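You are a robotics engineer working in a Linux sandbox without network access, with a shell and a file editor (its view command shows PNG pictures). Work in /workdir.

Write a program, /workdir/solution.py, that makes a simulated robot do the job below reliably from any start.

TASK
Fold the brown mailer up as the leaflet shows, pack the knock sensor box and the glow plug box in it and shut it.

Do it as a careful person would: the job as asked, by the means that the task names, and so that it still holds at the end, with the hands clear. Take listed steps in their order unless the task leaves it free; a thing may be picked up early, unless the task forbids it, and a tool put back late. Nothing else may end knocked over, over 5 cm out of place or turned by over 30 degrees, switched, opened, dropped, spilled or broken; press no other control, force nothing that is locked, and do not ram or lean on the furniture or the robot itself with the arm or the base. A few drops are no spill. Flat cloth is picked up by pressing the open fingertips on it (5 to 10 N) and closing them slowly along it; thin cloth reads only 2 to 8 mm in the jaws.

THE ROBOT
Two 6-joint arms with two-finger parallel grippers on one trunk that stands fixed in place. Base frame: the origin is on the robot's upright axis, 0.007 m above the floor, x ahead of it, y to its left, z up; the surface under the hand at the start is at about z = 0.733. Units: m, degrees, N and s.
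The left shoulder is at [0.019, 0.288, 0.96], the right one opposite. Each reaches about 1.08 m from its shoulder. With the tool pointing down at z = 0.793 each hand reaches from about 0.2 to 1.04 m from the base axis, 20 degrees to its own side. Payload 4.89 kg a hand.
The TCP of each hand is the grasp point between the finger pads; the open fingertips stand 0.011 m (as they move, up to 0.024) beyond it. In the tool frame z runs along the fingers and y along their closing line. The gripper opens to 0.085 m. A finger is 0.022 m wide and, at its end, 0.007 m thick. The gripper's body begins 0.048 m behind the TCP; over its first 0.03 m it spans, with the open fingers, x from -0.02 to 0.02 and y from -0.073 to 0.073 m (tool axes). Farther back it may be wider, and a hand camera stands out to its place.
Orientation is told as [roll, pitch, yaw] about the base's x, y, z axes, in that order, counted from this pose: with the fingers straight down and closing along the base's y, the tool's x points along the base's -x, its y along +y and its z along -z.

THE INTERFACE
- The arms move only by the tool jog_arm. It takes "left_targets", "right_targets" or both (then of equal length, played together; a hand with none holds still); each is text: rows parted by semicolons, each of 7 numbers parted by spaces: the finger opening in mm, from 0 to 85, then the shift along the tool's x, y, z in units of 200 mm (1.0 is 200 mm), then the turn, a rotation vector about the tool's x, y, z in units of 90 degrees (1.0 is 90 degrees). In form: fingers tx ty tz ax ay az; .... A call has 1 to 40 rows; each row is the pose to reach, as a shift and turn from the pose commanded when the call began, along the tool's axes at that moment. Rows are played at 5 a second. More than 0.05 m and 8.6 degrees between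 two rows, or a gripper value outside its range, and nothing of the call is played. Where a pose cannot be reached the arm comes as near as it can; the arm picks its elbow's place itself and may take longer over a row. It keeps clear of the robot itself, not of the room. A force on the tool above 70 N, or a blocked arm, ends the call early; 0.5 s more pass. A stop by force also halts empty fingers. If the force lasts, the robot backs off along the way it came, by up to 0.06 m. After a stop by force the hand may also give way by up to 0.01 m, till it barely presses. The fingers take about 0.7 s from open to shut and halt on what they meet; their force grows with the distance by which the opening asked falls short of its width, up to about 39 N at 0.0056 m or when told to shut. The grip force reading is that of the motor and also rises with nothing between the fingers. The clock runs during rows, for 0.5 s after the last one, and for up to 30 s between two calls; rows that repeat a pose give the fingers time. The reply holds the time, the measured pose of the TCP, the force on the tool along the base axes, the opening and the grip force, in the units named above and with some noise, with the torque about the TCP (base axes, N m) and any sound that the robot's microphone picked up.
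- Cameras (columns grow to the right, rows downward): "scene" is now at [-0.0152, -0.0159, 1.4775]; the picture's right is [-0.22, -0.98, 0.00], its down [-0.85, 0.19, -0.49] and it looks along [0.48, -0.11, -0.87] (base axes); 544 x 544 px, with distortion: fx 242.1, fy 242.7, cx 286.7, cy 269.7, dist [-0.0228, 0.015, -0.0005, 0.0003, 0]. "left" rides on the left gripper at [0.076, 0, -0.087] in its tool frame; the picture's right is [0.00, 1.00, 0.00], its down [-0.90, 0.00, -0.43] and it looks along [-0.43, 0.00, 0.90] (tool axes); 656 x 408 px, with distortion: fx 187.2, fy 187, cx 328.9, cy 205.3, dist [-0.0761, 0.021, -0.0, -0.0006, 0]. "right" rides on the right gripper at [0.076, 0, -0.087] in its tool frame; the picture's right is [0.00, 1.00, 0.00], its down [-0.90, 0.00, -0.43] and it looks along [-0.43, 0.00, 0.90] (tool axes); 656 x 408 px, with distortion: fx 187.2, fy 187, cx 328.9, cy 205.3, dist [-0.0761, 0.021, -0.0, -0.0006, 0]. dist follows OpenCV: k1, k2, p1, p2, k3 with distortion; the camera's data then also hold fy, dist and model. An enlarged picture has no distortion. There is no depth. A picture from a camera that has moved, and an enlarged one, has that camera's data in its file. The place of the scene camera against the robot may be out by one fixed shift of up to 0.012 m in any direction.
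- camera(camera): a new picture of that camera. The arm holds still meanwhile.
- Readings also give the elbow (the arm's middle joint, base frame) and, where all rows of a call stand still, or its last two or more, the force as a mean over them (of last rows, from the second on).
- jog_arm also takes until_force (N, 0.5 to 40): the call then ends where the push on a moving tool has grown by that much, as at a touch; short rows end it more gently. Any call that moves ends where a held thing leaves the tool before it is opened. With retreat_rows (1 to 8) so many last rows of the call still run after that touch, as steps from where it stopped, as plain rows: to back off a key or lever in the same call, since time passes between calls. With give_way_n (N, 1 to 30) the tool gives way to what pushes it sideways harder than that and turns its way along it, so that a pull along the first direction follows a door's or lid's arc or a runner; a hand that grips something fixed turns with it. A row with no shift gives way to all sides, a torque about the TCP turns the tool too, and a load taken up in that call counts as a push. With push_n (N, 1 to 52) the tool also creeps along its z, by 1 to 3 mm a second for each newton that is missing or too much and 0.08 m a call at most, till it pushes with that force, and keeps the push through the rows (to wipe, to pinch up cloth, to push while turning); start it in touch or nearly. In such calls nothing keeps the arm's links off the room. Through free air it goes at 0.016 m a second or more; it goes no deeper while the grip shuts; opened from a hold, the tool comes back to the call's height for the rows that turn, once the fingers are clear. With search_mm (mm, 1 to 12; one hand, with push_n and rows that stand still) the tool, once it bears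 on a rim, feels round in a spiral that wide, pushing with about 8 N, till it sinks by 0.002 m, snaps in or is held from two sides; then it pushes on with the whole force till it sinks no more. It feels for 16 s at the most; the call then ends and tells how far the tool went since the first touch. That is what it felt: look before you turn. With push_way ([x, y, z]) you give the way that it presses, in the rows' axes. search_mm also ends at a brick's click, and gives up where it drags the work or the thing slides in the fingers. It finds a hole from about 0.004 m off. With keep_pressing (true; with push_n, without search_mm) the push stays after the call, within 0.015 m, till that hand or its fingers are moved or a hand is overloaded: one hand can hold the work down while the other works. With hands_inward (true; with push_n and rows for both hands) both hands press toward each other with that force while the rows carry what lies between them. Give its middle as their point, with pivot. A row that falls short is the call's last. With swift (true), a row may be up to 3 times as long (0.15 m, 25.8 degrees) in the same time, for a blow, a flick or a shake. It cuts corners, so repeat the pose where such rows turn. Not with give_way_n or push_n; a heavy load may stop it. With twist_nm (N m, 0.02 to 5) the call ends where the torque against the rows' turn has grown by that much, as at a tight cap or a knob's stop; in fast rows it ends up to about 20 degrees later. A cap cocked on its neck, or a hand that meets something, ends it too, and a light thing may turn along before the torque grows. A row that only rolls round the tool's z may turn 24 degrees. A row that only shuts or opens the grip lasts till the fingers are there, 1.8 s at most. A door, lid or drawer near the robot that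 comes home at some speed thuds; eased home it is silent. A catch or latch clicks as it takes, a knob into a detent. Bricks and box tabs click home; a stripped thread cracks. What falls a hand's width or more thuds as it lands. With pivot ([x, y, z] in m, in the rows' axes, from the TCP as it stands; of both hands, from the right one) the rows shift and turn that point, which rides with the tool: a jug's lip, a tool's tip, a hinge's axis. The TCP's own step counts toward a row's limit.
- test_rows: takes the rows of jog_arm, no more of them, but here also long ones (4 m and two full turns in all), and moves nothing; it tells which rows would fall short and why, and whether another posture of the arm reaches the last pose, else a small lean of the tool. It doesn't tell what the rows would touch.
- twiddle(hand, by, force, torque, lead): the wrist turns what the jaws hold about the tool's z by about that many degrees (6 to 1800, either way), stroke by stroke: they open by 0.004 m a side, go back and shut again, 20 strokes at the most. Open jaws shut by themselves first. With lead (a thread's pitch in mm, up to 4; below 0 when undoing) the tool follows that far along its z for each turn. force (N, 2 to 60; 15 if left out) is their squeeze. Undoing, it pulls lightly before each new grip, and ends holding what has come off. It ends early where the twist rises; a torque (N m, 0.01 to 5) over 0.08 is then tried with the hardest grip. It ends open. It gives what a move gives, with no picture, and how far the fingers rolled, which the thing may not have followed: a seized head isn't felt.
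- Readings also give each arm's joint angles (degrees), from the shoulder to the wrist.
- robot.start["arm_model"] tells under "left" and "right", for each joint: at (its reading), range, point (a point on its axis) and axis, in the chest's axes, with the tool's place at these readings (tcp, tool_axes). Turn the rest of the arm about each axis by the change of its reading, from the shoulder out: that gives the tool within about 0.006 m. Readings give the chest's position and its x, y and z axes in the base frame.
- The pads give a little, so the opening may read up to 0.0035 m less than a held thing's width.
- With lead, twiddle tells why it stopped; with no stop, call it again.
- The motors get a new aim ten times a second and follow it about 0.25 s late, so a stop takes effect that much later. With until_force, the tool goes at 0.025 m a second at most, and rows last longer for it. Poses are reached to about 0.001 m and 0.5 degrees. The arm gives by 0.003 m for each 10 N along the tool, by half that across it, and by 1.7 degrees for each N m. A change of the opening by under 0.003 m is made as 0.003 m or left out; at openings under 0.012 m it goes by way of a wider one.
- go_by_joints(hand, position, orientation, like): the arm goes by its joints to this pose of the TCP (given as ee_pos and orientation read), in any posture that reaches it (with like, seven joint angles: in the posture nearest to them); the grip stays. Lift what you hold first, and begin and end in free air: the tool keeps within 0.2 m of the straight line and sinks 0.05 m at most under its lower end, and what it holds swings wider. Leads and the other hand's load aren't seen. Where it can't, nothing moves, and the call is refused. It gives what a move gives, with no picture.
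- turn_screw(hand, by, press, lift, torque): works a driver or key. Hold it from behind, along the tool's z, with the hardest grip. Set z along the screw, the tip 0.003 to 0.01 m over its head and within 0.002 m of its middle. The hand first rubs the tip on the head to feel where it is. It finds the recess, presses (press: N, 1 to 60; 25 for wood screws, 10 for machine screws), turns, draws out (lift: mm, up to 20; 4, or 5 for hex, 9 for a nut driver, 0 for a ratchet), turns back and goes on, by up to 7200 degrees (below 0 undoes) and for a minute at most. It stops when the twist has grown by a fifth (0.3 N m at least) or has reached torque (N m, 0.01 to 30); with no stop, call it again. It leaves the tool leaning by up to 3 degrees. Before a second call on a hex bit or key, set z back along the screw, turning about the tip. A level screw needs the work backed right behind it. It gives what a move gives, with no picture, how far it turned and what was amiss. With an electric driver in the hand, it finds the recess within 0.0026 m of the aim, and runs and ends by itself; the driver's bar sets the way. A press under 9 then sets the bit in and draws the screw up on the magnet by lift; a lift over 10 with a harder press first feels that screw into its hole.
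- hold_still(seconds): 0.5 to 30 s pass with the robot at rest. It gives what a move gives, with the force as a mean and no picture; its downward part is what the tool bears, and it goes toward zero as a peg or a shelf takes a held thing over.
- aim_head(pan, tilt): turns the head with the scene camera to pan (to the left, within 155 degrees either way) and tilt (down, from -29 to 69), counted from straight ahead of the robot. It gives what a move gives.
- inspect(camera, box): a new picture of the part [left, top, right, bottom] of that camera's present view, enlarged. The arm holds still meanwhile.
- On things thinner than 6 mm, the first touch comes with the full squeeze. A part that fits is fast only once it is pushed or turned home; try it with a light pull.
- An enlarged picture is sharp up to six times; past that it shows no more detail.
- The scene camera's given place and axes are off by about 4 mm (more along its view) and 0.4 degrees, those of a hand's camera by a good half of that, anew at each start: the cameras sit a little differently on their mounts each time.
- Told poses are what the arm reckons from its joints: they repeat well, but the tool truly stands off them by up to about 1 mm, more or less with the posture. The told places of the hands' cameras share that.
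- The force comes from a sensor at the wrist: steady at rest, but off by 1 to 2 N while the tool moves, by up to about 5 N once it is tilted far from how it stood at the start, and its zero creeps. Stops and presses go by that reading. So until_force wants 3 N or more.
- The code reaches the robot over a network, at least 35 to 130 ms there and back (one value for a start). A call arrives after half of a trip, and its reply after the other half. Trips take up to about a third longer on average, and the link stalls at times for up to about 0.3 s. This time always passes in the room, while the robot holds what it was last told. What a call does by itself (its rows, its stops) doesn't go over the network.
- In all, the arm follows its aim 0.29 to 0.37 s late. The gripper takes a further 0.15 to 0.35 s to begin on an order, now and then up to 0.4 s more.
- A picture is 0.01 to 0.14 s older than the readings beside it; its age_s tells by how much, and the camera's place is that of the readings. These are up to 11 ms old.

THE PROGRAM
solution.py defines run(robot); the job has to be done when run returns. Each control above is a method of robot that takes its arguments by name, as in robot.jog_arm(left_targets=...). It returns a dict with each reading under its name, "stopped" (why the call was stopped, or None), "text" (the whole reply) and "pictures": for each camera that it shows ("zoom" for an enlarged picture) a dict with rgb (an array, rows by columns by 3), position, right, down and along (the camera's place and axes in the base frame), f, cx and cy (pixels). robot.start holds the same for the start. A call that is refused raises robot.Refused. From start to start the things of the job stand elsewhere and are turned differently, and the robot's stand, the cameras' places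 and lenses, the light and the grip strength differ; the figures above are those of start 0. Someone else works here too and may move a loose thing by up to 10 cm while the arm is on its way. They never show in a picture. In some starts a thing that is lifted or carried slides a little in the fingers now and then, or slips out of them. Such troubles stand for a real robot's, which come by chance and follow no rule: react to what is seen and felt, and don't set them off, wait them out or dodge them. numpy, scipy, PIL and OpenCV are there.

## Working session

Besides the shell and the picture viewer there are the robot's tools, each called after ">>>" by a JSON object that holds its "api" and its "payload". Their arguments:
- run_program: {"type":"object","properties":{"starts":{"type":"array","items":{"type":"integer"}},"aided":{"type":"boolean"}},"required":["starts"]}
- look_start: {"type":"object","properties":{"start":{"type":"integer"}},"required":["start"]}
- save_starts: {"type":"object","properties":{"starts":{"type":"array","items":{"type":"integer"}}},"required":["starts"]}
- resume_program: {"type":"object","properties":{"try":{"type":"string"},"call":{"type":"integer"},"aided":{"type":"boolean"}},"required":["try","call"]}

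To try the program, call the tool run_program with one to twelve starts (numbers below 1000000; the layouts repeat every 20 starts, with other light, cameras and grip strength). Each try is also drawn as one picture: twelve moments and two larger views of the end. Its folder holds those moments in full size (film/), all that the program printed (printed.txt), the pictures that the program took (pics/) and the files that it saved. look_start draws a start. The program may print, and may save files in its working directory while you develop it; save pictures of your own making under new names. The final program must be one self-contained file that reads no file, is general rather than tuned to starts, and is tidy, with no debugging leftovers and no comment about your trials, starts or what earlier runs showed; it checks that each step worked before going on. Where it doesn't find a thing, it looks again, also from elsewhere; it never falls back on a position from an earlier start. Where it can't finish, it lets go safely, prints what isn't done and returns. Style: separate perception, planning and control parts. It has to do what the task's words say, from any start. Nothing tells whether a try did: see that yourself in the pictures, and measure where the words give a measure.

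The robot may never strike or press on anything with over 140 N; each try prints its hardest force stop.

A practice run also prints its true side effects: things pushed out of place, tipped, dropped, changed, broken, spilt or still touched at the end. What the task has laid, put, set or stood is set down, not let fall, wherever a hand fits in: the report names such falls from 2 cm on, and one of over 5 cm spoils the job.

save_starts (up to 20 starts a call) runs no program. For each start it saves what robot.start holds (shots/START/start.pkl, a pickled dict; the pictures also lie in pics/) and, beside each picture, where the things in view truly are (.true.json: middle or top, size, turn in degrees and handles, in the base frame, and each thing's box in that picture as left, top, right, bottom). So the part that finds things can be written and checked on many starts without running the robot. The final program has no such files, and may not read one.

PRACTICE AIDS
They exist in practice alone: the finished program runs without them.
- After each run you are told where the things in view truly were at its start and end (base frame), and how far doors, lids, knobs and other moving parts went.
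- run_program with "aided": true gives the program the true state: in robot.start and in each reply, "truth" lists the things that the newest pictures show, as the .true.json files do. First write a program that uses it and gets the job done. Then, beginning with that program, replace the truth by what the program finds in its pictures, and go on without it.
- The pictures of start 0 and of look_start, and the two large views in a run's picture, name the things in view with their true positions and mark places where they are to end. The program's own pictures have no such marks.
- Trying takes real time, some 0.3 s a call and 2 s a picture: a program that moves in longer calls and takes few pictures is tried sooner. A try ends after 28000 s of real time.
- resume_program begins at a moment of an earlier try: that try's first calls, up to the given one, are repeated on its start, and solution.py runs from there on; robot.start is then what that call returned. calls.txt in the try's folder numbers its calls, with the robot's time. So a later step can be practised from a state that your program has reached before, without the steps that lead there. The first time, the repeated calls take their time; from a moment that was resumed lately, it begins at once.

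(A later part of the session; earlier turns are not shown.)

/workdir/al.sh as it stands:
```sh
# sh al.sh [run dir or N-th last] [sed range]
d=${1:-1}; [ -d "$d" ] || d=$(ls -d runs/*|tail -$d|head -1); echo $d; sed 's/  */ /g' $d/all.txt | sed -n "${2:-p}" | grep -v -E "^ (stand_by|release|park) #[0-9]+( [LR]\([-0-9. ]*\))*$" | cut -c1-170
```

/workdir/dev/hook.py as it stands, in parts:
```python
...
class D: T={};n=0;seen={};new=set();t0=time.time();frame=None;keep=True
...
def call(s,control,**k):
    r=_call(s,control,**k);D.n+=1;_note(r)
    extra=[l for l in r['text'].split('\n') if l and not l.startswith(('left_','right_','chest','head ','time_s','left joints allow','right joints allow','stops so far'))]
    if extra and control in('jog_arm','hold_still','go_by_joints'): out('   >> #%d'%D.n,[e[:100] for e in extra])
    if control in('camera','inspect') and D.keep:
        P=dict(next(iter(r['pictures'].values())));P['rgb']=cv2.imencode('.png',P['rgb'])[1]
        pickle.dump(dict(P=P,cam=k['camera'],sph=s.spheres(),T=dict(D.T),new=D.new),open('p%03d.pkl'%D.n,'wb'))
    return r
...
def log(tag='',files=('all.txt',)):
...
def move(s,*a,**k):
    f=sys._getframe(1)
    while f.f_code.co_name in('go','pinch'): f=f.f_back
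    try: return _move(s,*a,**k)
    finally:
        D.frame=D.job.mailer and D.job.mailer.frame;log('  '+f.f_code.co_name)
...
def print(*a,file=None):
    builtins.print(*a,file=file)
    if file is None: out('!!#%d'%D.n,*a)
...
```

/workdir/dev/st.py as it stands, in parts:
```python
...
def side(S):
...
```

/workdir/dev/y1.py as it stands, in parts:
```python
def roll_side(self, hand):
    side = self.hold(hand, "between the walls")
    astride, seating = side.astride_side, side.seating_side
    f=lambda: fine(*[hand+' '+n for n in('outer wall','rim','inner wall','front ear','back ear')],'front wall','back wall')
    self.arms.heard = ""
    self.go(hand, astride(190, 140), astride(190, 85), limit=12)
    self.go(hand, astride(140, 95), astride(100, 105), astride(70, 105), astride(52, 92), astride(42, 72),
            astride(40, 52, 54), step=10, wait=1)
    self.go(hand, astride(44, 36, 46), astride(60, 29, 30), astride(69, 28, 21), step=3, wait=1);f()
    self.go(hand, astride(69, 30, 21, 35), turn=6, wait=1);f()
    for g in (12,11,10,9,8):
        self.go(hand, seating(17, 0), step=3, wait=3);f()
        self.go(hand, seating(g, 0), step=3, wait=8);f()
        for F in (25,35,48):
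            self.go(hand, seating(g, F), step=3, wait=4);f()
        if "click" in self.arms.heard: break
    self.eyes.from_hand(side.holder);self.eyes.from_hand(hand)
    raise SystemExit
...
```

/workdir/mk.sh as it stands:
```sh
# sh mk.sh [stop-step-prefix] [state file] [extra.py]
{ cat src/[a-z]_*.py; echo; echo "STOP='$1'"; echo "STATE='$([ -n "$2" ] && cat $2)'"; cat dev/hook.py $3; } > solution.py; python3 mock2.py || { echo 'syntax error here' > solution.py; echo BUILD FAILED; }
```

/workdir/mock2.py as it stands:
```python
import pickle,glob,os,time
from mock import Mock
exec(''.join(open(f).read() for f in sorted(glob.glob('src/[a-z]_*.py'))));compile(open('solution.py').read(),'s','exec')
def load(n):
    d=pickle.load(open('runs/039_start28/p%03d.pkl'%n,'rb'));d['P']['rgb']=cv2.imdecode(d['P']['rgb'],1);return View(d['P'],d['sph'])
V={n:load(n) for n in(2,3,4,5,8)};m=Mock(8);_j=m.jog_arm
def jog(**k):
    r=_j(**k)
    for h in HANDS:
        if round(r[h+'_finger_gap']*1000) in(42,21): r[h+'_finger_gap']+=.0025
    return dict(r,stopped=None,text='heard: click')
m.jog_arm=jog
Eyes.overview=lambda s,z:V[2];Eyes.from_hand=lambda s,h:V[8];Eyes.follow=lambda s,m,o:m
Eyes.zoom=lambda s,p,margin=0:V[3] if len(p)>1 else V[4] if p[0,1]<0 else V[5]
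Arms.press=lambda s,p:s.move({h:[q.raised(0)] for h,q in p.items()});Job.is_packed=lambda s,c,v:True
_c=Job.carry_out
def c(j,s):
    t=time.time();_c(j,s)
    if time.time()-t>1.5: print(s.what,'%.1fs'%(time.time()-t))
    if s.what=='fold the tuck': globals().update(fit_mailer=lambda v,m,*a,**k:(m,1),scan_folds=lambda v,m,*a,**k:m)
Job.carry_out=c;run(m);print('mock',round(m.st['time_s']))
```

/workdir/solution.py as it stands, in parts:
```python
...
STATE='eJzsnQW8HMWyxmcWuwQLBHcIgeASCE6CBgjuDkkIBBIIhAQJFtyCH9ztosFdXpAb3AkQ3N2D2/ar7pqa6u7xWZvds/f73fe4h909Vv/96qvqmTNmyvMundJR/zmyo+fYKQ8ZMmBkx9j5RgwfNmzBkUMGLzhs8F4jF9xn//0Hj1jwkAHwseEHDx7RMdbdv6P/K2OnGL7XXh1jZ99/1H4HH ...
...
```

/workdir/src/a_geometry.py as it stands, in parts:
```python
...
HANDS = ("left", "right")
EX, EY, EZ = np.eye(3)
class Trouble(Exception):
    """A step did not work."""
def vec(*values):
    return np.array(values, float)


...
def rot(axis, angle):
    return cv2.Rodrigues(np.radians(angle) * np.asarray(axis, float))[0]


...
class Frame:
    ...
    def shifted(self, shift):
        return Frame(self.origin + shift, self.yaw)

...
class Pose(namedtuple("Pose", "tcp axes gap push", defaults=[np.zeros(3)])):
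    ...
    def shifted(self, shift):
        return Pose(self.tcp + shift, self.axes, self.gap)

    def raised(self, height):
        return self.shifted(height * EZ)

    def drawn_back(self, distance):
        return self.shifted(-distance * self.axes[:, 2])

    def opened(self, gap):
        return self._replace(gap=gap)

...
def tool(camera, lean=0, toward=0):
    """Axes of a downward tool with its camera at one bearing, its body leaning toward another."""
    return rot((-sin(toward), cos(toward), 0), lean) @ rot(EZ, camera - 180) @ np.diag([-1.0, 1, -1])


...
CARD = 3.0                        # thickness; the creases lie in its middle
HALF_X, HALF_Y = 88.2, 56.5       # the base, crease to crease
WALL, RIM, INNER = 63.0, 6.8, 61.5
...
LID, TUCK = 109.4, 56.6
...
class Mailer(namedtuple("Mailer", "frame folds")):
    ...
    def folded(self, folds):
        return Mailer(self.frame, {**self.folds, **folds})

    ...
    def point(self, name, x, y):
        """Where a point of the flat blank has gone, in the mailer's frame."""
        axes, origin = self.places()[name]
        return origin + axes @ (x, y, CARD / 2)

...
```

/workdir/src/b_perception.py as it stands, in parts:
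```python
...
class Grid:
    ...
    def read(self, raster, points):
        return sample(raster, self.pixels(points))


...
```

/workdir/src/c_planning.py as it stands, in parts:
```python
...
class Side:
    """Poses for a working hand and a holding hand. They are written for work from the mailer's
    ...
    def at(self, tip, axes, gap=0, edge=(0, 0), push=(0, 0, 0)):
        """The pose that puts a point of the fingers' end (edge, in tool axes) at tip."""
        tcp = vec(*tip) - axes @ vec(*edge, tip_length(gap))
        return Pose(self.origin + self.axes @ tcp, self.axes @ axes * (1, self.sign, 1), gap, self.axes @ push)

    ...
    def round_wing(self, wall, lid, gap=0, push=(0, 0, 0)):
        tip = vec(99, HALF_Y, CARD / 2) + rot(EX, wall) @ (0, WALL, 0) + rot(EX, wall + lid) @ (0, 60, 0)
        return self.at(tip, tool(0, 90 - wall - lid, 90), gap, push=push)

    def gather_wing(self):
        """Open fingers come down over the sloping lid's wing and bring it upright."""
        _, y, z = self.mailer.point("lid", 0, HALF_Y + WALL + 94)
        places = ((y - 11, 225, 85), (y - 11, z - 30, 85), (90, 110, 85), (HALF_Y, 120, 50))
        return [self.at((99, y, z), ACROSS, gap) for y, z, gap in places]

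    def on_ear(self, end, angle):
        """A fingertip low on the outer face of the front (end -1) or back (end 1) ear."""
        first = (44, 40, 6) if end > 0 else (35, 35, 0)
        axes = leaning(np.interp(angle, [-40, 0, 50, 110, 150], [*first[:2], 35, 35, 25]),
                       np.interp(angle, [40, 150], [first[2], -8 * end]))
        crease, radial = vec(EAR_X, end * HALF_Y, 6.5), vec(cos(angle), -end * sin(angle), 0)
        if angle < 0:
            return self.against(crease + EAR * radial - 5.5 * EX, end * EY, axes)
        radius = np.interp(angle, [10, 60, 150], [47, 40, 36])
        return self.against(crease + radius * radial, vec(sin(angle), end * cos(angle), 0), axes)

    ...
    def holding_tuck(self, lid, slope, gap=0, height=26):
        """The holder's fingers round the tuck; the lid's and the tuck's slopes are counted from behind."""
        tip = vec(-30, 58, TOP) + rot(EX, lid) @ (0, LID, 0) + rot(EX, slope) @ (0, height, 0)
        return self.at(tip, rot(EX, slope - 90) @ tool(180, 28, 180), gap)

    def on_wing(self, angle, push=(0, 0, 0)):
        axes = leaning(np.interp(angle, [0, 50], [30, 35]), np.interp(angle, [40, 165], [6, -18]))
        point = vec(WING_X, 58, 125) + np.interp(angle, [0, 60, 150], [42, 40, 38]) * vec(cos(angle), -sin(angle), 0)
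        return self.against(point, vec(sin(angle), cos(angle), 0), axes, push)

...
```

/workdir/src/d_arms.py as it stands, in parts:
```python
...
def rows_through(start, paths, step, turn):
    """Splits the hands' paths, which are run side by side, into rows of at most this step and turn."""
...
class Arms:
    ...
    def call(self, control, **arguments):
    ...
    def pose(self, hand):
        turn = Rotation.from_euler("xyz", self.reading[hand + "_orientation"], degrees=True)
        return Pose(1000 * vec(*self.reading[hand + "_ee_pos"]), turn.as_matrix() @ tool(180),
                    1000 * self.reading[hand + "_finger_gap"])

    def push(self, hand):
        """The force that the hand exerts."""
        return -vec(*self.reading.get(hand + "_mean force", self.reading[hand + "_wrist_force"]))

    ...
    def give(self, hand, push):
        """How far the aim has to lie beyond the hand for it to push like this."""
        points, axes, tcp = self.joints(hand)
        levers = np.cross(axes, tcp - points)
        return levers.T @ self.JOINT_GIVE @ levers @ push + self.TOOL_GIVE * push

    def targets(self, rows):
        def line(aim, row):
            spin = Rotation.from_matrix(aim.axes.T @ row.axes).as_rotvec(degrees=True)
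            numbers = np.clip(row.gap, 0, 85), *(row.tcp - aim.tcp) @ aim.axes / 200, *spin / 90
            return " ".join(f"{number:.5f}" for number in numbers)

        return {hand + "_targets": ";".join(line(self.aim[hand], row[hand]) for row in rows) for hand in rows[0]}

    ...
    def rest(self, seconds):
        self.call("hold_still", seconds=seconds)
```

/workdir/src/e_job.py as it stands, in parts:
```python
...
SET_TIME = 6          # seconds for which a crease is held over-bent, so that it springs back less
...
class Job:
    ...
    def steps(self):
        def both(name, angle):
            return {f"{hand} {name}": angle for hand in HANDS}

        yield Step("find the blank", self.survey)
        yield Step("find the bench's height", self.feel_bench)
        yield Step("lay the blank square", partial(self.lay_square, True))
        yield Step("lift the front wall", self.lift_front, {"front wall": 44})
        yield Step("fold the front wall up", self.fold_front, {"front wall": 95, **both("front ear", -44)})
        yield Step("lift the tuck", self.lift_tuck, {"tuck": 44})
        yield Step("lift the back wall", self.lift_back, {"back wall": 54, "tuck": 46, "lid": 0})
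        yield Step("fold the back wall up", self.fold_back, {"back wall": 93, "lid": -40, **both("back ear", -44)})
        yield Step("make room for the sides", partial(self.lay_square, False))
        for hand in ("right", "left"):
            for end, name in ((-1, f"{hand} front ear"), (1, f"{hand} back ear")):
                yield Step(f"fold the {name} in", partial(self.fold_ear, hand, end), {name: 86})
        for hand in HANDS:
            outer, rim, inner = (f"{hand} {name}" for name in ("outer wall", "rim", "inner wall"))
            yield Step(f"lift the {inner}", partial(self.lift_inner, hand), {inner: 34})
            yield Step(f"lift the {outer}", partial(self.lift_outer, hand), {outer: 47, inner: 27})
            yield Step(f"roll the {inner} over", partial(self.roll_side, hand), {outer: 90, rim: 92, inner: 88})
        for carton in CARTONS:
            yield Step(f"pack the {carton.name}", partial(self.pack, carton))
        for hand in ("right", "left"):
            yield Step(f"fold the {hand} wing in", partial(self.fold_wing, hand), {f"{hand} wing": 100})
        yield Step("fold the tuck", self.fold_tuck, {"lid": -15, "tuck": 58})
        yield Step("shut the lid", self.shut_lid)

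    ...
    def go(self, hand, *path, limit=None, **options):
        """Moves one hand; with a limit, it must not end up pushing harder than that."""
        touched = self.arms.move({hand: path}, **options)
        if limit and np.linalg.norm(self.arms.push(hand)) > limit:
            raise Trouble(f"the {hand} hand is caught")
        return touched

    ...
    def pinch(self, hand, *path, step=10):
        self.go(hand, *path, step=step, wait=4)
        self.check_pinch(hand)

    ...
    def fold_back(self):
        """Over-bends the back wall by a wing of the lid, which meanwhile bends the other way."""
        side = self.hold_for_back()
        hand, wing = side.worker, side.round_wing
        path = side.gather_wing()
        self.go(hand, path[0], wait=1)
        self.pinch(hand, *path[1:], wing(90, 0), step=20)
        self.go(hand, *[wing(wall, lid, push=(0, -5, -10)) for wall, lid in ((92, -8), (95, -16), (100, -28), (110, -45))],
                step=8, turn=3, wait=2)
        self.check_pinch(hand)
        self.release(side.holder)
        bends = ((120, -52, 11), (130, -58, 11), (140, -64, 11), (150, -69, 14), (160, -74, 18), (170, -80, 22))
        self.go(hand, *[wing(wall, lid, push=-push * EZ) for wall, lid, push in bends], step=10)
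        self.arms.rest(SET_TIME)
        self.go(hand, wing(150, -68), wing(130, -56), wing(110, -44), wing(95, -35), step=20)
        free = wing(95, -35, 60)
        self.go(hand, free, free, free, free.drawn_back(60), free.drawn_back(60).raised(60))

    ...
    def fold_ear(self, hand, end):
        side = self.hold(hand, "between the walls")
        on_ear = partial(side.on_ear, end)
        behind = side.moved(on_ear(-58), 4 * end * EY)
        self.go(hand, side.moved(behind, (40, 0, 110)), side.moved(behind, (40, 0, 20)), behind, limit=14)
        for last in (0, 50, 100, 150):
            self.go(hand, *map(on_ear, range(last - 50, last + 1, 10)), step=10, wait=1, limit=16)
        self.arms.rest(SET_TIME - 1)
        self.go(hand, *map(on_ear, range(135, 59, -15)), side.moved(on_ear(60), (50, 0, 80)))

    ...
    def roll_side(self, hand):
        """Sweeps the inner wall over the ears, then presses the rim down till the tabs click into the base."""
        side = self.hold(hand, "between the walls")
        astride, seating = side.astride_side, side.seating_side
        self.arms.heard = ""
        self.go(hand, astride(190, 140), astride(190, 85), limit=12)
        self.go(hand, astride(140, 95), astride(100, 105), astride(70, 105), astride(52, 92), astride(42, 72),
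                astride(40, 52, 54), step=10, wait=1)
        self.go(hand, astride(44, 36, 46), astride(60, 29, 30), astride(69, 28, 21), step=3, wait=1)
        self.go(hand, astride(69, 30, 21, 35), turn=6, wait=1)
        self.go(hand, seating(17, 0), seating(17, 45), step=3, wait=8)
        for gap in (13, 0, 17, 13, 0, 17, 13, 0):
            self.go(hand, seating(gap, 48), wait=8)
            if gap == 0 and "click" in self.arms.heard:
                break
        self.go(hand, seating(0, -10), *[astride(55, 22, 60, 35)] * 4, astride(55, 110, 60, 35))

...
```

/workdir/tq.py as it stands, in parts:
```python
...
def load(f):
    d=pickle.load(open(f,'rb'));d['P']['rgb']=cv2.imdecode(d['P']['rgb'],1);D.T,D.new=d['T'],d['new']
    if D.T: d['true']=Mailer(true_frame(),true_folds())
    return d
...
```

```bash
cd /workdir && cat > ed.py <<'E'
def sub(p,*pairs):
    p='src/'+[f for f in __import__('os').listdir('src') if f.startswith(p)][0] if len(p)==1 else p
    s=open(p).read()
    for a,b in zip(pairs[::2],pairs[1::2]):
        if '…' in a:
            a0,a1=a.split('…');assert s.count(a0)==1,(s.count(a0),a0);i=s.index(a0);j=s.index(a1,i+len(a0))+len(a1);s=s[:i]+b+s[j:]
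        else:
            assert s.count(a)==1,(s.count(a),a);s=s.replace(a,b)
    open(p,'w').write(s)
E
python3 - <<'E'
from ed import sub
sub('e','''        self.go(hand, seating(17, 0), seating(17, 45), step=3, wait=8)…                break
''','''        self.go(hand, seating(17, 0), seating(17, 38), step=3, wait=8)
        for gap in (8.5, 7.5, 9, 6.5, 8):
            self.go(hand, seating(17, 0), wait=3)
            self.go(hand, seating(gap, 0), wait=8)
            self.go(hand, seating(gap, 48), step=3, wait=5)
            if "click" in self.arms.heard:
                break
''',
'self.go(hand, seating(0, -10), *[astride(55','self.go(hand, seating(gap, -10), *[astride(55',
'''        bends = ((120…free.drawn_back(60).raised(60))
''','''        wings = {each: Side(self.mailer, each).round_wing for each in HANDS}
        second = wings[side.holder](110, -45, 50)
        self.go(side.holder, second.drawn_back(60), wait=1)
        self.pinch(side.holder, second, wings[side.holder](110, -45), step=20)
        bends = ((120, -52, 9), (130, -58, 9), (140, -64, 9), (150, -69, 11), (160, -74, 14), (170, -80, 18))
        self.arms.move({each: [wings[each](wall, lid, push=-push * EZ) for wall, lid, push in bends] for each in HANDS}, step=8)
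        self.arms.rest(SET_TIME)
        self.arms.move({each: [wings[each](wall, lid) for wall, lid in ((150, -68), (130, -56), (110, -44), (97, -38))]
                        for each in HANDS}, step=20)
        free = {each: wings[each](97, -38, 50) for each in HANDS}
        self.arms.move({each: [pose] * 4 + [pose.drawn_back(60), pose.drawn_back(60).raised(40)] for each, pose in free.items()})
''','by a wing of the lid','by the wings of the lid',
'"lid": -40, **both("back ear"','"lid": -40, "tuck": 25, **both("back ear"',
'{"back wall": 54, "tuck": 46, "lid": 0}','{"back wall": 48, "tuck": 41, "lid": 0}')
sub('c','vec(99, HALF_Y, CARD / 2) + rot(EX, wall) @ (0, WALL, 0) + rot(EX, wall + lid) @ (0, 60, 0)','vec(103, HALF_Y, CARD / 2) + rot(EX, wall) @ (0, WALL, 0) + rot(EX, wall + lid) @ (0, 62, 0)',
'self.at((99, y, z)','self.at((103, y, z)','(44, 40, 6) if end > 0','(47, 40, 9) if end > 0')
sub('e','on_ear(-58), 4 * end','on_ear(-56), 3 * end')
sub('dev/hook.py',"    D.job=j\n","    global STATE\n    D.job=j\n    if robot.start['time_s']==0: STATE=''\n",
"    if control in('camera','inspect') and D.keep:","    if control=='hold_still': log('  rest')\n    if control in('camera','inspect') and D.keep:")
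E
sh mk.sh "" runs/040_start29/state144
```

```text
The mailer is folded, packed and shut.
mock 558
```

>>> {"api": "resume_program", "payload": {"try": "040_start29", "call": 144, "aided": true}}

```text
start 29: the program ran to its end; ended at 620 s after 162 calls; force stops 0; side effects: none; picture: runs/043_start29/film.png
truly, at the start (base frame, m): brown mailer middle [0.519, 0.032, 0.747], turned -81.0 degrees; knock sensor box middle [0.517, -0.268, 0.755], turned 13.0 degrees; brown mailer inside top [0.523, 0.033, 0.749], turned -81.0 degrees; glow plug box middle [0.469, 0.327, 0.756], turned 121.0 degrees; leaflet middle [0.891, -0.432, 0.878], turned -92.0 degrees; caliper pad middle [0.563, -0.451, 0.793], turned 88.0 degrees; lift table pump lever middle [0.656, 0.696, 1.022], turned to -0.0 degrees (shut 0.0, open 28.0); brown mailer right inner wall middle [0.547, -0.155, 0.747], turned to 0.0 degrees (shut 90.0, open 0.0); brown mailer left inner wall middle [0.49, 0.219, 0.747], turned to 0.0 degrees (shut 90.0, open 0.0); caliper pad middle [0.499, -0.449, 0.793], turned -92.0 degrees; pad holder middle [0.531, -0.45, 0.758], turned -92.0 degrees; brown mailer right wall top middle [0.542, -0.121, 0.747], turned to 0.0 degrees (shut 90.0, open 0.0); brown mailer left wall top middle [0.495, 0.185, 0.747], turned to 0.0 degrees (shut 90.0, open 0.0); brown mailer right back ear middle [0.621, -0.064, 0.747], turned to 0.0 degrees (shut 90.0, open 0.0); brown mailer left back ear middle [0.588, 0.154, 0.747], turned to 0.0 degrees (shut 90.0, open 0.0); brown mailer right lid wing middle [0.707, -0.041, 0.747], turned to 0.0 degrees (shut 90.0, open 0.0)
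truly, at the end (base frame, m): brown mailer middle [0.468, 0.012, 0.747], turned -90.0 degrees; knock sensor box middle [0.483, 0.011, 0.758], turned 90.0 degrees; brown mailer inside top [0.472, 0.011, 0.749], turned -90.0 degrees; glow plug box middle [0.445, 0.012, 0.759], turned 91.0 degrees; caliper pad middle [0.499, -0.449, 0.793], turned -92.0 degrees; caliper pad middle [0.563, -0.451, 0.793], turned 88.0 degrees; pad holder middle [0.531, -0.45, 0.758], turned -92.0 degrees; lift table pump lever middle [0.656, 0.696, 1.022], turned to -0.0 degrees (shut 0.0, open 28.0); brown mailer left lid wing middle [0.563, 0.111, 0.851], turned to -0.1 degrees (shut 90.0, open 0.0); brown mailer right lid wing middle [0.562, -0.089, 0.851], turned to 1.3 degrees (shut 90.0, open 0.0); brown mailer left wall top middle [0.468, 0.097, 0.81], turned to 92.6 degrees (shut 90.0, open 0.0); brown mailer right wall top middle [0.468, -0.074, 0.81], turned to 92.9 degrees (shut 90.0, open 0.0); brown mailer left outer wall middle [0.468, 0.1, 0.779], turned to 89.6 degrees (shut 90.0, open 0.0); brown mailer left front ear middle [0.437, 0.097, 0.778], turned to 89.5 degrees (shut 90.0, open 0.0); brown mailer left inner wall middle [0.468, 0.093, 0.779], turned to 86.8 degrees (shut 90.0, open 0.0); brown mailer left back ear middle [0.5, 0.097, 0.778], turned to 89.5 degrees (shut 90.0, open 0.0)
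truly, parts that move: lift table pump lever turns from 0 (shut) to 28 (open) degrees: -0 at the start, -0 to -0 on the way, -0 at the end; brown mailer right inner wall turns from 90 (shut) to 0 (open) degrees: 0 at the start, 0 to 134.3 on the way, 86.4 at the end; brown mailer left inner wall turns from 90 (shut) to 0 (open) degrees: 0 at the start, 0 to 129.2 on the way, 86.8 at the end; brown mailer right wall top turns from 90 (shut) to 0 (open) degrees: 0 at the start, -3 to 94.7 on the way, 92.9 at the end; brown mailer left wall top turns from 90 (shut) to 0 (open) degrees: 0 at the start, -2.9 to 94 on the way, 92.6 at the end; brown mailer right back ear turns from 90 (shut) to 0 (open) degrees: 0 at the start, -78.8 to 147.1 on the way, 89.5 at the end; brown mailer left back ear turns from 90 (shut) to 0 (open) degrees: 0 at the start, -78.8 to 140 on the way, 89.5 at the end; brown mailer right lid wing turns from 90 (shut) to 0 (open) degrees: 0 at the start, -0.6 to 1.4 on the way, 1.3 at the end
Trying to fold the right wing in: the left hand has no card between its fingers.
Trying to fold the right wing in: the left hand has no card between its fingers.
Trying to fold the right wing in: the left hand has no card between its fingers.
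Trying to fold the right wing in: the left hand has no card between its fingers.
Stopped: 4 tries to fold the right wing in failed. Not done: fold the right wing in; fold the left wing in; fold the tuck; shut the lid.
```

```bash
cd /workdir; sh al.sh | sed 's/stopped in row.*held thing.*/left/' | head -150
```

```text
runs/043_start29
> roll the left inner wall over
 roll_side #146 L(-217 14 84.4) R(36 -0 4.5)F(7 1 46) bw=83 fw=87 lbe=81 lfe=86 liw=26 low=48 l=-42 rbe=86 rfe=86 t=8 x=459 y=16 yaw=-89
 roll_side #147 L(-66 14 52.2)F(-1 1 2) lbe=90 lfe=90 liw=99 low=90 lr=12
 >> #148 ['left
 roll_side #149 L(-78 14 27.0)g22.3F(2 2 0) liw=129 lr=30
 >> #150 ['left
 roll_side #151 L(-78 13 30.7)g22.3F(-2 1 3) R(36 0 4.6)F(4 6 46) lr=32
 roll_side #152 L(-81 10 13.8)g18.4F(-1 5 42) liw=119 lr=52
 >> #153 ['left
 roll_side #154 L(-80 12 16.6)g17.3F(-5 -4 6) R(36 0 4.5)F(9 1 48) liw=121 lr=50
 roll_side #155 L(-84 12 15.8)g10.1F(-2 -2 5) liw=120 lr=59
 >> #156 ['heard: click, click', 'left
 >> #157 ['left
 >> #158 ['left
 roll_side #159 L(-85 12 10.9)g10.1F(1 17 45) R(37 -1 4.3)F(4 7 46) bw=88 liw=86 lr=94 x=462 y=17
 roll_side #160 L(-83 8 110.4)
 look #162 q0.92 (0.7 -0.5 -0.8|0.3) lbe 83/90 fw 95/88
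#145 roll left inner wall over t347 =90,93,87 q0.92 (0.7 -0.5 -0.8|0.3) lbe 83/90 fw 95/88
> lift the right inner wall
 hold #165 L(-35 -2 134.2)
 press #166 L(-35 -3 13.7)
 press #167 L(-36 -1 4.2)F(-8 -0 42)
 press #168 L(-36 -1 4.2)F(-9 -1 47)
 look #169 q0.93 (1.1 -0.3 -0.8|0.3) lbe 83/90 fw 95/88
 lift_edge #170 R(240 0 0.2)F(0 -1 6)
 lift_edge #171 R(230 -1 0.1)F(6 -0 3)
 lift_edge #172 R(207 0 77.9) riw=34
 stand_by #173 L(-35 -1 4.2)F(-6 -2 48) R(261 -23 190.0)
 look #174 q0.92 (1.0 -0.3 -0.8|0.3) lbe 83/90 fw 95/88
#162 lift right inner wall t376 =34 q0.92 (1.0 -0.3 -0.8|0.3) lbe 83/90 fw 95/88
> lift the right outer wall
 lift_outer #175 R(183 0 87.5)
 lift_outer #176 R(157 -0 32.9)g3.2F(8 1 1) riw=76 row=4 rr=12
 lift_outer #177 R(90 -0 96.8)g3.2F(2 -2 -6) rbe=90 rfe=90 riw=4 row=89 rr=-3
 rest #178
 lift_outer #179 R(136 1 129.1) riw=26 row=48 rr=1
 stand_by #180 R(261 -23 189.7) rbe=86 rfe=86
 look #181 q0.93 (0.4 -0.2 -0.8|0.1) lbe 83/90 fw 95/88
#174 lift right outer wall t393 =48,26 q0.93 (0.4 -0.2 -0.8|0.1) lbe 83/90 fw 95/88
> roll the right inner wall over
 roll_side #182 R(218 14 84.3)
 roll_side #183 R(67 16 52.3)F(-0 1 2) rbe=90 rfe=90 riw=99 row=90 rr=12
 >> #184 ['left
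 roll_side #185 L(-36 -0 4.5)F(-6 -1 50) R(79 15 27.4)g22.0F(0 2 -1) riw=134 rr=24
 roll_side #186 R(79 15 30.3)g24.5F(-2 0 0)
 roll_side #187 R(81 13 14.2)g18.0F(-7 7 43) riw=124 rr=46 y=16
 roll_side #188 R(81 14 16.0)g17.6F(-1 -1 7)
 roll_side #189 R(84 14 15.8)g10.4F(-3 -2 7) riw=122 rr=57
 >> #190 ['heard: click, click', 'left
 >> #191 ['left
 >> #192 ['left
 >> #193 ['left
 >> #194 ['left
 >> #195 ['left
 >> #196 ['left
 >> #197 ['left
 >> #198 ['left
 >> #199 ['left
 >> #200 ['left
 >> #201 ['left
 >> #202 ['left
 >> #203 ['left
 >> #204 ['left
 >> #205 ['left
 >> #206 ['left
 >> #207 ['left
 >> #208 ['left
 >> #209 ['left
 >> #210 ['left
 >> #211 ['left
 >> #212 ['left
 >> #213 ['left
 >> #214 ['left
 >> #215 ['left
 >> #216 ['left
 >> #217 ['left
 roll_side #218 L(-41 -7 4.2)F(-6 5 54) R(84 13 11.1)g10.1F(9 26 50) bw=89 fw=90 riw=86 rr=95 x=469 y=11
 roll_side #219 R(80 8 109.3) rr=93
 stand_by #220 L(-41 -7 4.3)F(-6 1 56) R(256 -30 188.9)
 look #221 q0.86 (0.5 -0.3 -0.8|-0.3) lbe 83/90 fw 95/90
#181 roll right inner wall over t463 =90,93,86 q0.86 (0.5 -0.3 -0.8|-0.3) lbe 83/90 fw 95/90
> pack the knock sensor box
 release #222 L(-72 -10 118.6) R(256 -28 188.1) x=468
 look #224 q0.94 (0.6 -0.1 -0.8|-0.1) lbe 83/90
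 pick #227 R(282 49 119.9)
 pick #229 R(281 50 29.9)
 pick #230 R(282 50 9.5)
 pick #231 R(282 50 4.0)g44.3
 carry #232 R(281 51 31.3)g44.3
 carry #233 R(225 51 41.6)g44.3
 carry #234 R(225 14 41.3)g44.3
 carry #235 R(152 15 99.2)g44.3
 carry #236 R(-0 15 98.9)g44.3
 carry #237 R(0 15 46.3)g44.3
 carry #238 R(0 15 21.5)g44.3
 carry #239 R(0 15 132.0)
 stand_by #241 R(260 -18 190.0) yaw=-90
 look #242 q0.94 (0.6 0.2 -0.8|0.2) lbe 83/90
#221 pack knock sensor box t496 q0.94 (0.6 0.2 -0.8|0.2) lbe 83/90
> pack the glow plug box
 look #243 q0.93 (0.6 0.1 -0.8|0.2) lbe 83/90
 pick #246 L(-314 -2 121.7)g49.0
 pick #248 L(-314 -3 31.5)g49.0
 pick #249 L(-314 -2 11.6)g49.0
 pick #250 L(-314 -2 8.8)g24.1
 carry #251 L(-314 -2 36.8)g24.1
 carry #252 L(-224 -2 41.7)g24.1
 carry #253 L(-225 -23 41.2)g24.1
 carry #254 L(-151 -22 99.6)g24.1
 carry #255 L(1 -22 99.6)g24.1
 carry #256 L(0 -22 50.6)g24.1
 carry #257 L(0 -22 25.6)g24.1
 carry #258 L(1 -22 136.4)g29.2
 look #261 q0.93 (0.5 0.2 -0.8|0.2) lbe 83/90
#242 pack glow plug box t522 q0.93 (0.5 0.2 -0.8|0.2) lbe 83/90
> fold the right wing in
 hold #262 R(95 -33 134.2)
 press #263 R(95 -33 75.8)
 press #264 R(95 -33 64.4)F(-2 3 16)
 press #265 R(94 -33 64.2)F(-0 -0 25)
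 look #266 q0.92 (0.8 0.5 -0.8|0.3) lbe 82/90
 hold_tuck #267 L(-30 112 171.9) l=-47
 hold_tuck #268 L(-30 59 199.5) l=-42
!!#268 Trying to fold the right wing in: the left hand has no card between its fingers.
 let_go #269
 let_go #270 R(107 -67 123.5)
 look #272 q0.94 (0.7 0.2 -0.8|0.1) lbe 83/90
 hold #273 R(95 -34 134.0)
 press #274 R(95 -33 75.0)
 press #275 R(95 -34 64.4)F(-2 3 17)
 press #276 R(95 -34 64.3)F(-1 0 24)
 look #277 q0.93 (0.7 0.2 -0.8|0.0) lbe 83/90
 hold_tuck #278 L(-30 113 170.1) l=-48
 hold_tuck #279 L(-30 58 198.9) l=-42
!!#279 Trying to fold the right wing in: the left hand has no card between its fingers.
 let_go #280
 let_go #281 R(107 -67 123.8)
 look #283 q0.94 (0.5 -0.1 -0.8|-0.0) lbe 83/90
 hold #284 R(95 -33 133.9)
 press #285 R(95 -33 75.1)
 press #286 R(94 -33 64.3)F(-2 2 16)
 press #287 R(94 -34 64.1)F(-1 -0 25)
 look #288 q0.93 (0.7 0.3 -0.8|0.1) lbe 83/90
 hold_tuck #289 L(-30 113 170.3) l=-48
 hold_tuck #290 L(-30 58 199.0) l=-42
!!#290 Trying to fold the right wing in: the left hand has no card between its fingers.
 let_go #291
 let_go #292 R(107 -67 123.6)
 look #294 q0.94 (0.7 -0.2 -0.8|0.0) lbe 83/90 rw 10/1
```

```bash
cd /workdir && python3 - <<'E'
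from ed import sub
sub('d','''    def move(self, paths…        return False
''','''    def play(self, rows, options):
        """Plays rows till they end or the robot stops; returns its report and the rows that are left."""
        for first in range(0, len(rows), 40):
            reply = self.call("jog_arm", **self.targets(rows[first:first + 40]), **options)
            if reply["stopped"] or "out of reach" in reply["text"]:
                number = re.search(r"row (\\d+)", reply["text"])
                played = min(first + (int(number.group(1)) if number else 0), len(rows) - 1)
                left = [{**self.aim, **row} for row in rows[played:]]
                self.aim = {hand: self.pose(hand).opened(left[0][hand].gap) for hand in HANDS}
                return reply["stopped"] or "a pose is out of reach", left
            self.aim.update(rows[first:first + 40][-1])
        return "", []

    def move(self, paths, step=40, turn=8, wait=0, **options):
        """Runs a path for each hand named, then waits so many rows. True if a touch or a click ended it."""
        aims = {hand: [pose.shifted(self.give(hand, pose.push)) for pose in path] for hand, path in paths.items()}
        pressing = {hand: [self.aim[hand]] for hand in HANDS if hand not in paths and self.push(hand)[2] < -8}
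        rows, self.heard = rows_through(self.aim, aims, step, turn), ""
        report, rows = self.play(rows + rows[-1:] * wait, options)
        for _ in range(5):
            # Card that turns between the fingers is reported as having left them.
            if "left the tool" in report and "click" not in self.heard:
                rest = {hand: [row[hand] for row in rows] for hand in HANDS}
                report, rows = self.play(rows_through(self.aim, rest, 40, 8), options)
        if "as much as was asked" in report or "left the tool" in report:
            if pressing:
                self.play(rows_through(self.aim, pressing, 40, 8), {})
            return True
        if report:
            raise Trouble(report)
        for hand in HANDS:
            off = np.linalg.norm(self.pose(hand).tcp - self.aim[hand].tcp)
            if np.linalg.norm(self.push(hand)) < 3.5 and off > (0.7 if wait or hand not in paths else 2.2):
                self.aim[hand] = self.pose(hand).opened(self.aim[hand].gap)
        return False
''','True if a touch or a click ended it.','True if a touch or a slip cut it short.')
sub('e','''        self.arms.heard = ""
        self.go(hand, astride(190, 140)…step=10, wait=1)
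''','''        if self.mailer.folds[f"{hand} inner wall"] < 50:
            self.go(hand, astride(190, 140), astride(190, 85), limit=12)
            self.go(hand, astride(140, 95), astride(100, 105), astride(70, 105), astride(52, 92), astride(42, 72),
                    astride(40, 52, 54), step=10, wait=1, limit=20)
        else:
            self.go(hand, astride(52, 140, 85), astride(52, 40, 85), limit=12)
            self.go(hand, astride(18, 34, 73), step=10, wait=1, limit=20)
        self.mailer = self.mailer.folded({f"{hand} outer wall": 51, f"{hand} rim": 30, f"{hand} inner wall": 75})
''','''        self.go(hand, seating(gap, -10), *[astride(55''','''        self.go(hand, seating(14, 0), wait=2)
        self.go(hand, seating(14, 40), step=5, wait=3)
        self.go(hand, seating(14, -10), *[astride(55''',
'''            slope = 90 + self.mailer…side.holding_tuck(90, 90))
''','''            path = side.gather_tuck()
            self.go(holder, self.arms.aim[holder].raised(70), path[0].raised(100), path[0], limit=12)
            self.pinch(holder, *path, side.holding_tuck(90, 90), step=15)
''')
sub('c','''    def on_wing(self''','''    def gather_tuck(self):
        """The holder's open fingers come down over the sloping lid's tuck and draw it upright."""
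        _, y, z = self.mailer.point("lid", 0, HALF_Y + WALL + LID)
        places = ((y + 15, z + 13, 85), (32, 195, 85), (50, 200, 30))
        return [self.at((-30, y, z), tool(180, 28, 180), gap) for y, z, gap in places]

    def on_wing(self''')
E
ls runs/043_start29/state*; sh mk.sh "" runs/043_start29/state261; tail -3 runs/043_start29/calls.txt | cut -c1-100; grep -n "inspect" runs/043_start29/calls.txt | tail -14 | cut -c1-60
```

```text
runs/043_start29/state145
runs/043_start29/state162
runs/043_start29/state174
runs/043_start29/state181
runs/043_start29/state221
runs/043_start29/state242
runs/043_start29/state261
The mailer is folded, packed and shut.
mock 566
304 617.9 s jog_arm
305 618.0 s inspect
306 620.0 s jog_arm
243:243 496.0 s inspect
244:244 496.4 s inspect
245:245 496.5 s inspect
247:247 498.9 s inspect
259:259 518.6 s inspect
261:261 522.0 s inspect
266:266 529.6 s inspect
272:272 546.4 s inspect
277:277 554.0 s inspect
283:283 570.1 s inspect
288:288 578.0 s inspect
294:294 594.0 s inspect
299:299 601.8 s inspect
305:305 618.0 s inspect
```

>>> {"api": "resume_program", "payload": {"try": "043_start29", "call": 261, "aided": true}}

```text
start 29: the program ran to its end; ended at 695 s after 73 calls; force stops 0; side effects: none; picture: runs/044_start29/film.png
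truly, at the start (base frame, m): brown mailer middle [0.519, 0.032, 0.747], turned -81.0 degrees; knock sensor box middle [0.517, -0.268, 0.755], turned 13.0 degrees; brown mailer inside top [0.523, 0.033, 0.749], turned -81.0 degrees; glow plug box middle [0.469, 0.327, 0.756], turned 121.0 degrees; leaflet middle [0.891, -0.432, 0.878], turned -92.0 degrees; caliper pad middle [0.563, -0.451, 0.793], turned 88.0 degrees; lift table pump lever middle [0.656, 0.696, 1.022], turned to -0.0 degrees (shut 0.0, open 28.0); brown mailer right inner wall middle [0.547, -0.155, 0.747], turned to 0.0 degrees (shut 90.0, open 0.0); brown mailer left inner wall middle [0.49, 0.219, 0.747], turned to 0.0 degrees (shut 90.0, open 0.0); caliper pad middle [0.499, -0.449, 0.793], turned -92.0 degrees; pad holder middle [0.531, -0.45, 0.758], turned -92.0 degrees; brown mailer right wall top middle [0.542, -0.121, 0.747], turned to 0.0 degrees (shut 90.0, open 0.0); brown mailer left wall top middle [0.495, 0.185, 0.747], turned to 0.0 degrees (shut 90.0, open 0.0); brown mailer right back ear middle [0.621, -0.064, 0.747], turned to 0.0 degrees (shut 90.0, open 0.0); brown mailer left back ear middle [0.588, 0.154, 0.747], turned to 0.0 degrees (shut 90.0, open 0.0); brown mailer right lid wing middle [0.707, -0.041, 0.747], turned to 0.0 degrees (shut 90.0, open 0.0)
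truly, at the end (base frame, m): brown mailer middle [0.467, 0.011, 0.747], turned -89.0 degrees; brown mailer inside top [0.471, 0.011, 0.749], turned -89.0 degrees; glow plug box middle [0.444, 0.011, 0.759], turned 91.0 degrees; caliper pad middle [0.499, -0.449, 0.793], turned -92.0 degrees; caliper pad middle [0.563, -0.451, 0.793], turned 88.0 degrees; pad holder middle [0.531, -0.45, 0.758], turned -92.0 degrees; lift table pump lever middle [0.656, 0.696, 1.022], turned to -0.0 degrees (shut 0.0, open 28.0); brown mailer left wall top middle [0.466, 0.096, 0.81], turned to 92.5 degrees (shut 90.0, open 0.0); brown mailer right wall top middle [0.468, -0.074, 0.81], turned to 92.8 degrees (shut 90.0, open 0.0); brown mailer left outer wall middle [0.466, 0.1, 0.779], turned to 89.6 degrees (shut 90.0, open 0.0); brown mailer left front ear middle [0.435, 0.096, 0.778], turned to 89.5 degrees (shut 90.0, open 0.0); brown mailer left inner wall middle [0.466, 0.093, 0.779], turned to 86.8 degrees (shut 90.0, open 0.0); brown mailer left lid wing middle [0.467, 0.084, 0.785], turned to 101.6 degrees (shut 90.0, open 0.0); brown mailer left back ear middle [0.497, 0.097, 0.777], turned to 89.5 degrees (shut 90.0, open 0.0); brown mailer right outer wall middle [0.468, -0.077, 0.779], turned to 89.6 degrees (shut 90.0, open 0.0); brown mailer right front ear middle [0.436, -0.074, 0.778], turned to 89.5 degrees (shut 90.0, open 0.0)
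truly, parts that move: lift table pump lever turns from 0 (shut) to 28 (open) degrees: -0 at the start, -0 to -0 on the way, -0 at the end; brown mailer right inner wall turns from 90 (shut) to 0 (open) degrees: 0 at the start, 0 to 134.3 on the way, 86.6 at the end; brown mailer left inner wall turns from 90 (shut) to 0 (open) degrees: 0 at the start, 0 to 129.2 on the way, 86.8 at the end; brown mailer right wall top turns from 90 (shut) to 0 (open) degrees: 0 at the start, -3 to 94.7 on the way, 92.8 at the end; brown mailer left wall top turns from 90 (shut) to 0 (open) degrees: 0 at the start, 0 to 94 on the way, 92.5 at the end; brown mailer right back ear turns from 90 (shut) to 0 (open) degrees: 0 at the start, 0 to 90 on the way, 89.5 at the end; brown mailer left back ear turns from 90 (shut) to 0 (open) degrees: 0 at the start, 0 to 90 on the way, 89.5 at the end; brown mailer right lid wing turns from 90 (shut) to 0 (open) degrees: 0 at the start, 0 to 172 on the way, 101.2 at the end
The mailer is folded, packed and shut.
```

```bash
cd /workdir; sed -i 's/| cut -c1-170/| sed "s,stopped in row.*held thing.*,left," | cut -c1-170/' al.sh; sh al.sh | head -110
```

```text
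runs/044_start29
> fold the right wing in
 hold #263 L(-260 -21 189.6) R(95 -34 134.2) bw=89 fw=90 lbe=90 lfe=90 liw=87 low=90 lr=93 l=-41 rbe=90 rfe=90 riw=86 row=90 rr=93 t=8 x=468 y=11 yaw=-90
 press #264 R(95 -33 75.2)
 press #265 R(94 -33 64.7)F(-2 3 16)
 press #266 R(94 -33 64.4)F(-1 0 23)
 look #267 q0.91 (0.7 0.6 -0.8|0.2) lbe 82/90
 hold_tuck #268 L(-31 144 161.3)
 hold_tuck #269 L(-30 59 199.9)g3.2F(-1 -0 2) bw=91 l=-3 t=2
 hold_tuck #270 L(-30 59 199.9)g3.2F(-4 0 17)
 fold_wing #273 R(113 87 128.5)
 fold_wing #274 R(120 52 128.6)F(-0 3 -2) rw=25
 fold_wing #275 R(94 20 129.0)F(2 1 -2) rw=77
 fold_wing #276 R(62 22 129.8)F(2 -2 -2) rw=127
 fold_wing #277 L(-30 60 199.9)g3.2F(-4 3 17) R(42 42 130.1)F(1 -5 -1) rw=172 t=4
 rest #278
 fold_wing #279 R(168 23 157.0)F(-0 1 -2) rw=102
 look #281 q1.00 (-0.0 -0.3 -0.8|0.0) lbe 84/90
#262 fold right wing in t566 =102 q1.00 (-0.0 -0.3 -0.8|0.0) lbe 84/90
> fold the left wing in
 release #282 R(260 -19 189.1) l=-16 t=9
 look #284 q1.00 (0.4 -0.4 -0.8|0.1) lbe 83/90
 hold #285 L(-94 -35 134.5)
 press #286 L(-94 -35 75.2)
 press #287 L(-94 -35 64.5)F(-0 1 17)
 press #288 L(-94 -35 64.3)F(-2 0 26)
 look #289 q0.99 (0.3 -0.2 -0.8|0.1) lbe 83/90
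 hold_tuck #290 R(30 98 182.5)
 hold_tuck #291 R(31 58 199.6)g2.9 l=-3 t=2
 hold_tuck #292 R(31 58 199.6)g2.9F(2 1 15)
 fold_wing #295 L(-111 85 127.8)
 fold_wing #296 L(-118 53 128.6)F(-0 2 -0) R(31 59 199.4)g3.2F(2 -0 16) lw=24
 fold_wing #297 L(-93 22 128.1)F(-2 -0 0) lw=76
 fold_wing #298 L(-62 23 130.1)F(-2 -2 -2) lw=128
 fold_wing #299 L(-41 42 130.7)F(-3 -6 -1) R(31 61 199.5)g3.2F(1 4 14) lw=172 t=4
 rest #300
 fold_wing #301 L(-167 24 157.7) R(31 60 199.4)g2.9F(4 2 16) lw=102
 look #303 q1.00 (0.6 0.4 -0.8|0.5) lbe 84/90
#281 fold left wing in t615 =102 q1.00 (0.6 0.4 -0.8|0.5) lbe 84/90
> fold the tuck
 hold #304 L(-94 -34 134.1)
 press #305 L(-93 -35 75.0)
 press #306 L(-94 -35 64.4)F(-0 1 16)
 press #307 L(-94 -35 64.2)F(-1 1 25)
 look #308 q1.00 (0.4 0.6 -0.8|0.3) lbe 84/90
 fold_tuck #309 R(31 127 145.1)g2.9F(2 -0 3) bw=89 l=-53 t=104
 rest #310
 fold_tuck #311 R(31 35 187.5)g3.2F(2 -0 1) bw=91 l=-2 t=59
 fold_tuck #312 R(63 10 226.1)F(-0 -0 -2) l=-14
 look #314 q1.00 (0.8 -0.1 -0.8|-0.0) lbe 84/90
#303 fold tuck t640 =-14,59 q1.00 (0.8 -0.1 -0.8|-0.0) lbe 84/90
> shut the lid
 shut_lid #315 R(0 140 143.0)
 shut_lid #316 R(0 -13 92.8)F(-1 2 2) l=68
 rest #317
 shut_lid #318 R(1 24 179.5) l=37
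 shut_lid #319 R(0 -18 149.3)
 shut_lid #320 R(1 -23 121.8) l=44 t=62
 shut_lid #321 R(1 -17 106.4)F(0 -3 2) l=53 t=105
 shut_lid #322 R(1 -25 83.0)F(-0 -3 2) l=70 t=107
 shut_lid #323 R(1 -44 92.9) t=102
 shut_lid #324 R(1 -57 69.6)F(-1 2 2) l=86 t=94
 shut_lid #325 R(1 -57 62.0)F(-0 1 4) l=91 t=88
 rest #326
 shut_lid #327 R(-0 -57 165.0)
 shut_lid #330 R(191 -0 129.8)
 look #333 q0.99 (0.5 0.4 -0.8|0.0) lbe 83/90 rw 90/101 lw 90/102
#314 shut lid t692 q0.99 (0.5 0.4 -0.8|0.0) lbe 83/90 rw 90/101 lw 90/102
!!#333 The mailer is folded, packed and shut.
```

```bash
cd /workdir && cat tq.py | head -40; ls runs/044_start29 runs/044_start29/film; python3 - <<'E'
import pickle,cv2,numpy as np
ims=[]
for n in (331,333):
    d=pickle.load(open('runs/044_start29/p%d.pkl'%n,'rb'));im=cv2.imdecode(d['P']['rgb'],1)[...,::-1];ims.append(cv2.resize(im,(int(im.shape[1]*420/im.shape[0]),420)))
    print({k[13:]:v['now'] for k,v in d['T'].items() if 'now' in v})
cv2.imwrite('v/e1.png',np.hstack(ims))
E
```

```text
import pickle,glob,time,sys
exec(''.join(open(f).read() for f in sorted(glob.glob('src/[a-z]_*.py')))+open('dev/hook.py').read())
def load(f):
    d=pickle.load(open(f,'rb'));d['P']['rgb']=cv2.imdecode(d['P']['rgb'],1);D.T,D.new=d['T'],d['new']
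    if D.T: d['true']=Mailer(true_frame(),true_folds())
    return d
def draw(v,P,m=None,extra=()):
    im=P['rgb'].copy();im[v.hidden]=im[v.hidden]//2+np.array([0,0,100],'u1')
    im[v.card&~morph(v.card,cv2.MORPH_ERODE,1)]=(255,0,0)
    pts=list(extra)
    if m is not None: pts+=list(outline_weights(v,m)@np.vstack(m.corners()))
    for p in (v.project(np.array(pts)) if pts else []): cv2.circle(im,(int(round(p[0])),int(round(p[1]))),1,(0,160,0),-1)
    return im[...,::-1]
def sheet(ims,cols,w,f='v/a.png'):
    ims=[cv2.resize(i,(w,int(w*i.shape[0]/i.shape[1])),interpolation=cv2.INTER_AREA) for i in ims];h=max(i.shape[0] for i in ims)
    ims=[np.pad(i,((0,h-i.shape[0]),(0,0),(0,0))) for i in ims];ims+=[ims[0]*0]*(-len(ims)%cols)
    cv2.imwrite(f,np.vstack([np.hstack(ims[i:i+cols]) for i in range(0,len(ims),cols)]))
def err(f,t): return '(%.1f %.1f %.1f %.1f)'%(*(f.origin-t.origin),wrap(f.yaw-t.yaw))
runs/044_start29:
all.txt
calls.txt
film
film.png
log.txt
p262.pkl
p267.pkl
p281.pkl
p284.pkl
p289.pkl
p303.pkl
p308.pkl
p314.pkl
p331.pkl
p333.pkl
pics
printed.txt
solution.py
state262
state281
state303
state314

runs/044_start29/film:
00_310s.png
01_330s.png
02_372s.png
03_393s.png
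04_437s.png
05_461s.png
06_512s.png
07_522s.png
08_579s.png
09_611s.png
10_681s.png
11_695s.png
{'mp lever': -0.0, 'right inner wall': 86.6, 'left inner wall': 86.8, 'right wall top': 92.8, 'left wall top': 92.5, 'right back ear': 89.5, 'left back ear': 89.5, 'right lid wing': 101.2, 'left outer wall': 89.6, 'left front ear': 89.5, 'back wall': 91.1, 'lid': 91.3, 'left lid wing': 101.6, 'right outer wall': 89.6, 'front wall': 89.3, 'right front ear': 89.5, 'tuck flap': 88.3}
{'mp lever': -0.0, 'right inner wall': 86.6, 'left inner wall': 86.8, 'right wall top': 92.8, 'left wall top': 92.5, 'right back ear': 89.5, 'left back ear': 89.5, 'right lid wing': 101.2, 'left outer wall': 89.6, 'left front ear': 89.5, 'back wall': 91.1, 'lid': 91.3, 'left lid wing': 101.6, 'right outer wall': 89.6, 'front wall': 89.3, 'right front ear': 89.5, 'tuck flap': 88.3}
```

View /workdir/v/e1.png

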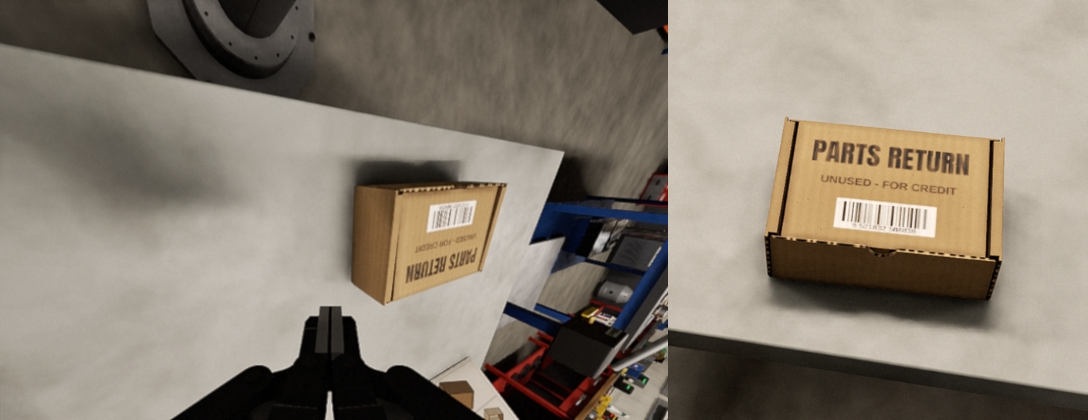

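```bash
cd /workdir; sh mk.sh
```

```text
The mailer is folded, packed and shut.
mock 566
```

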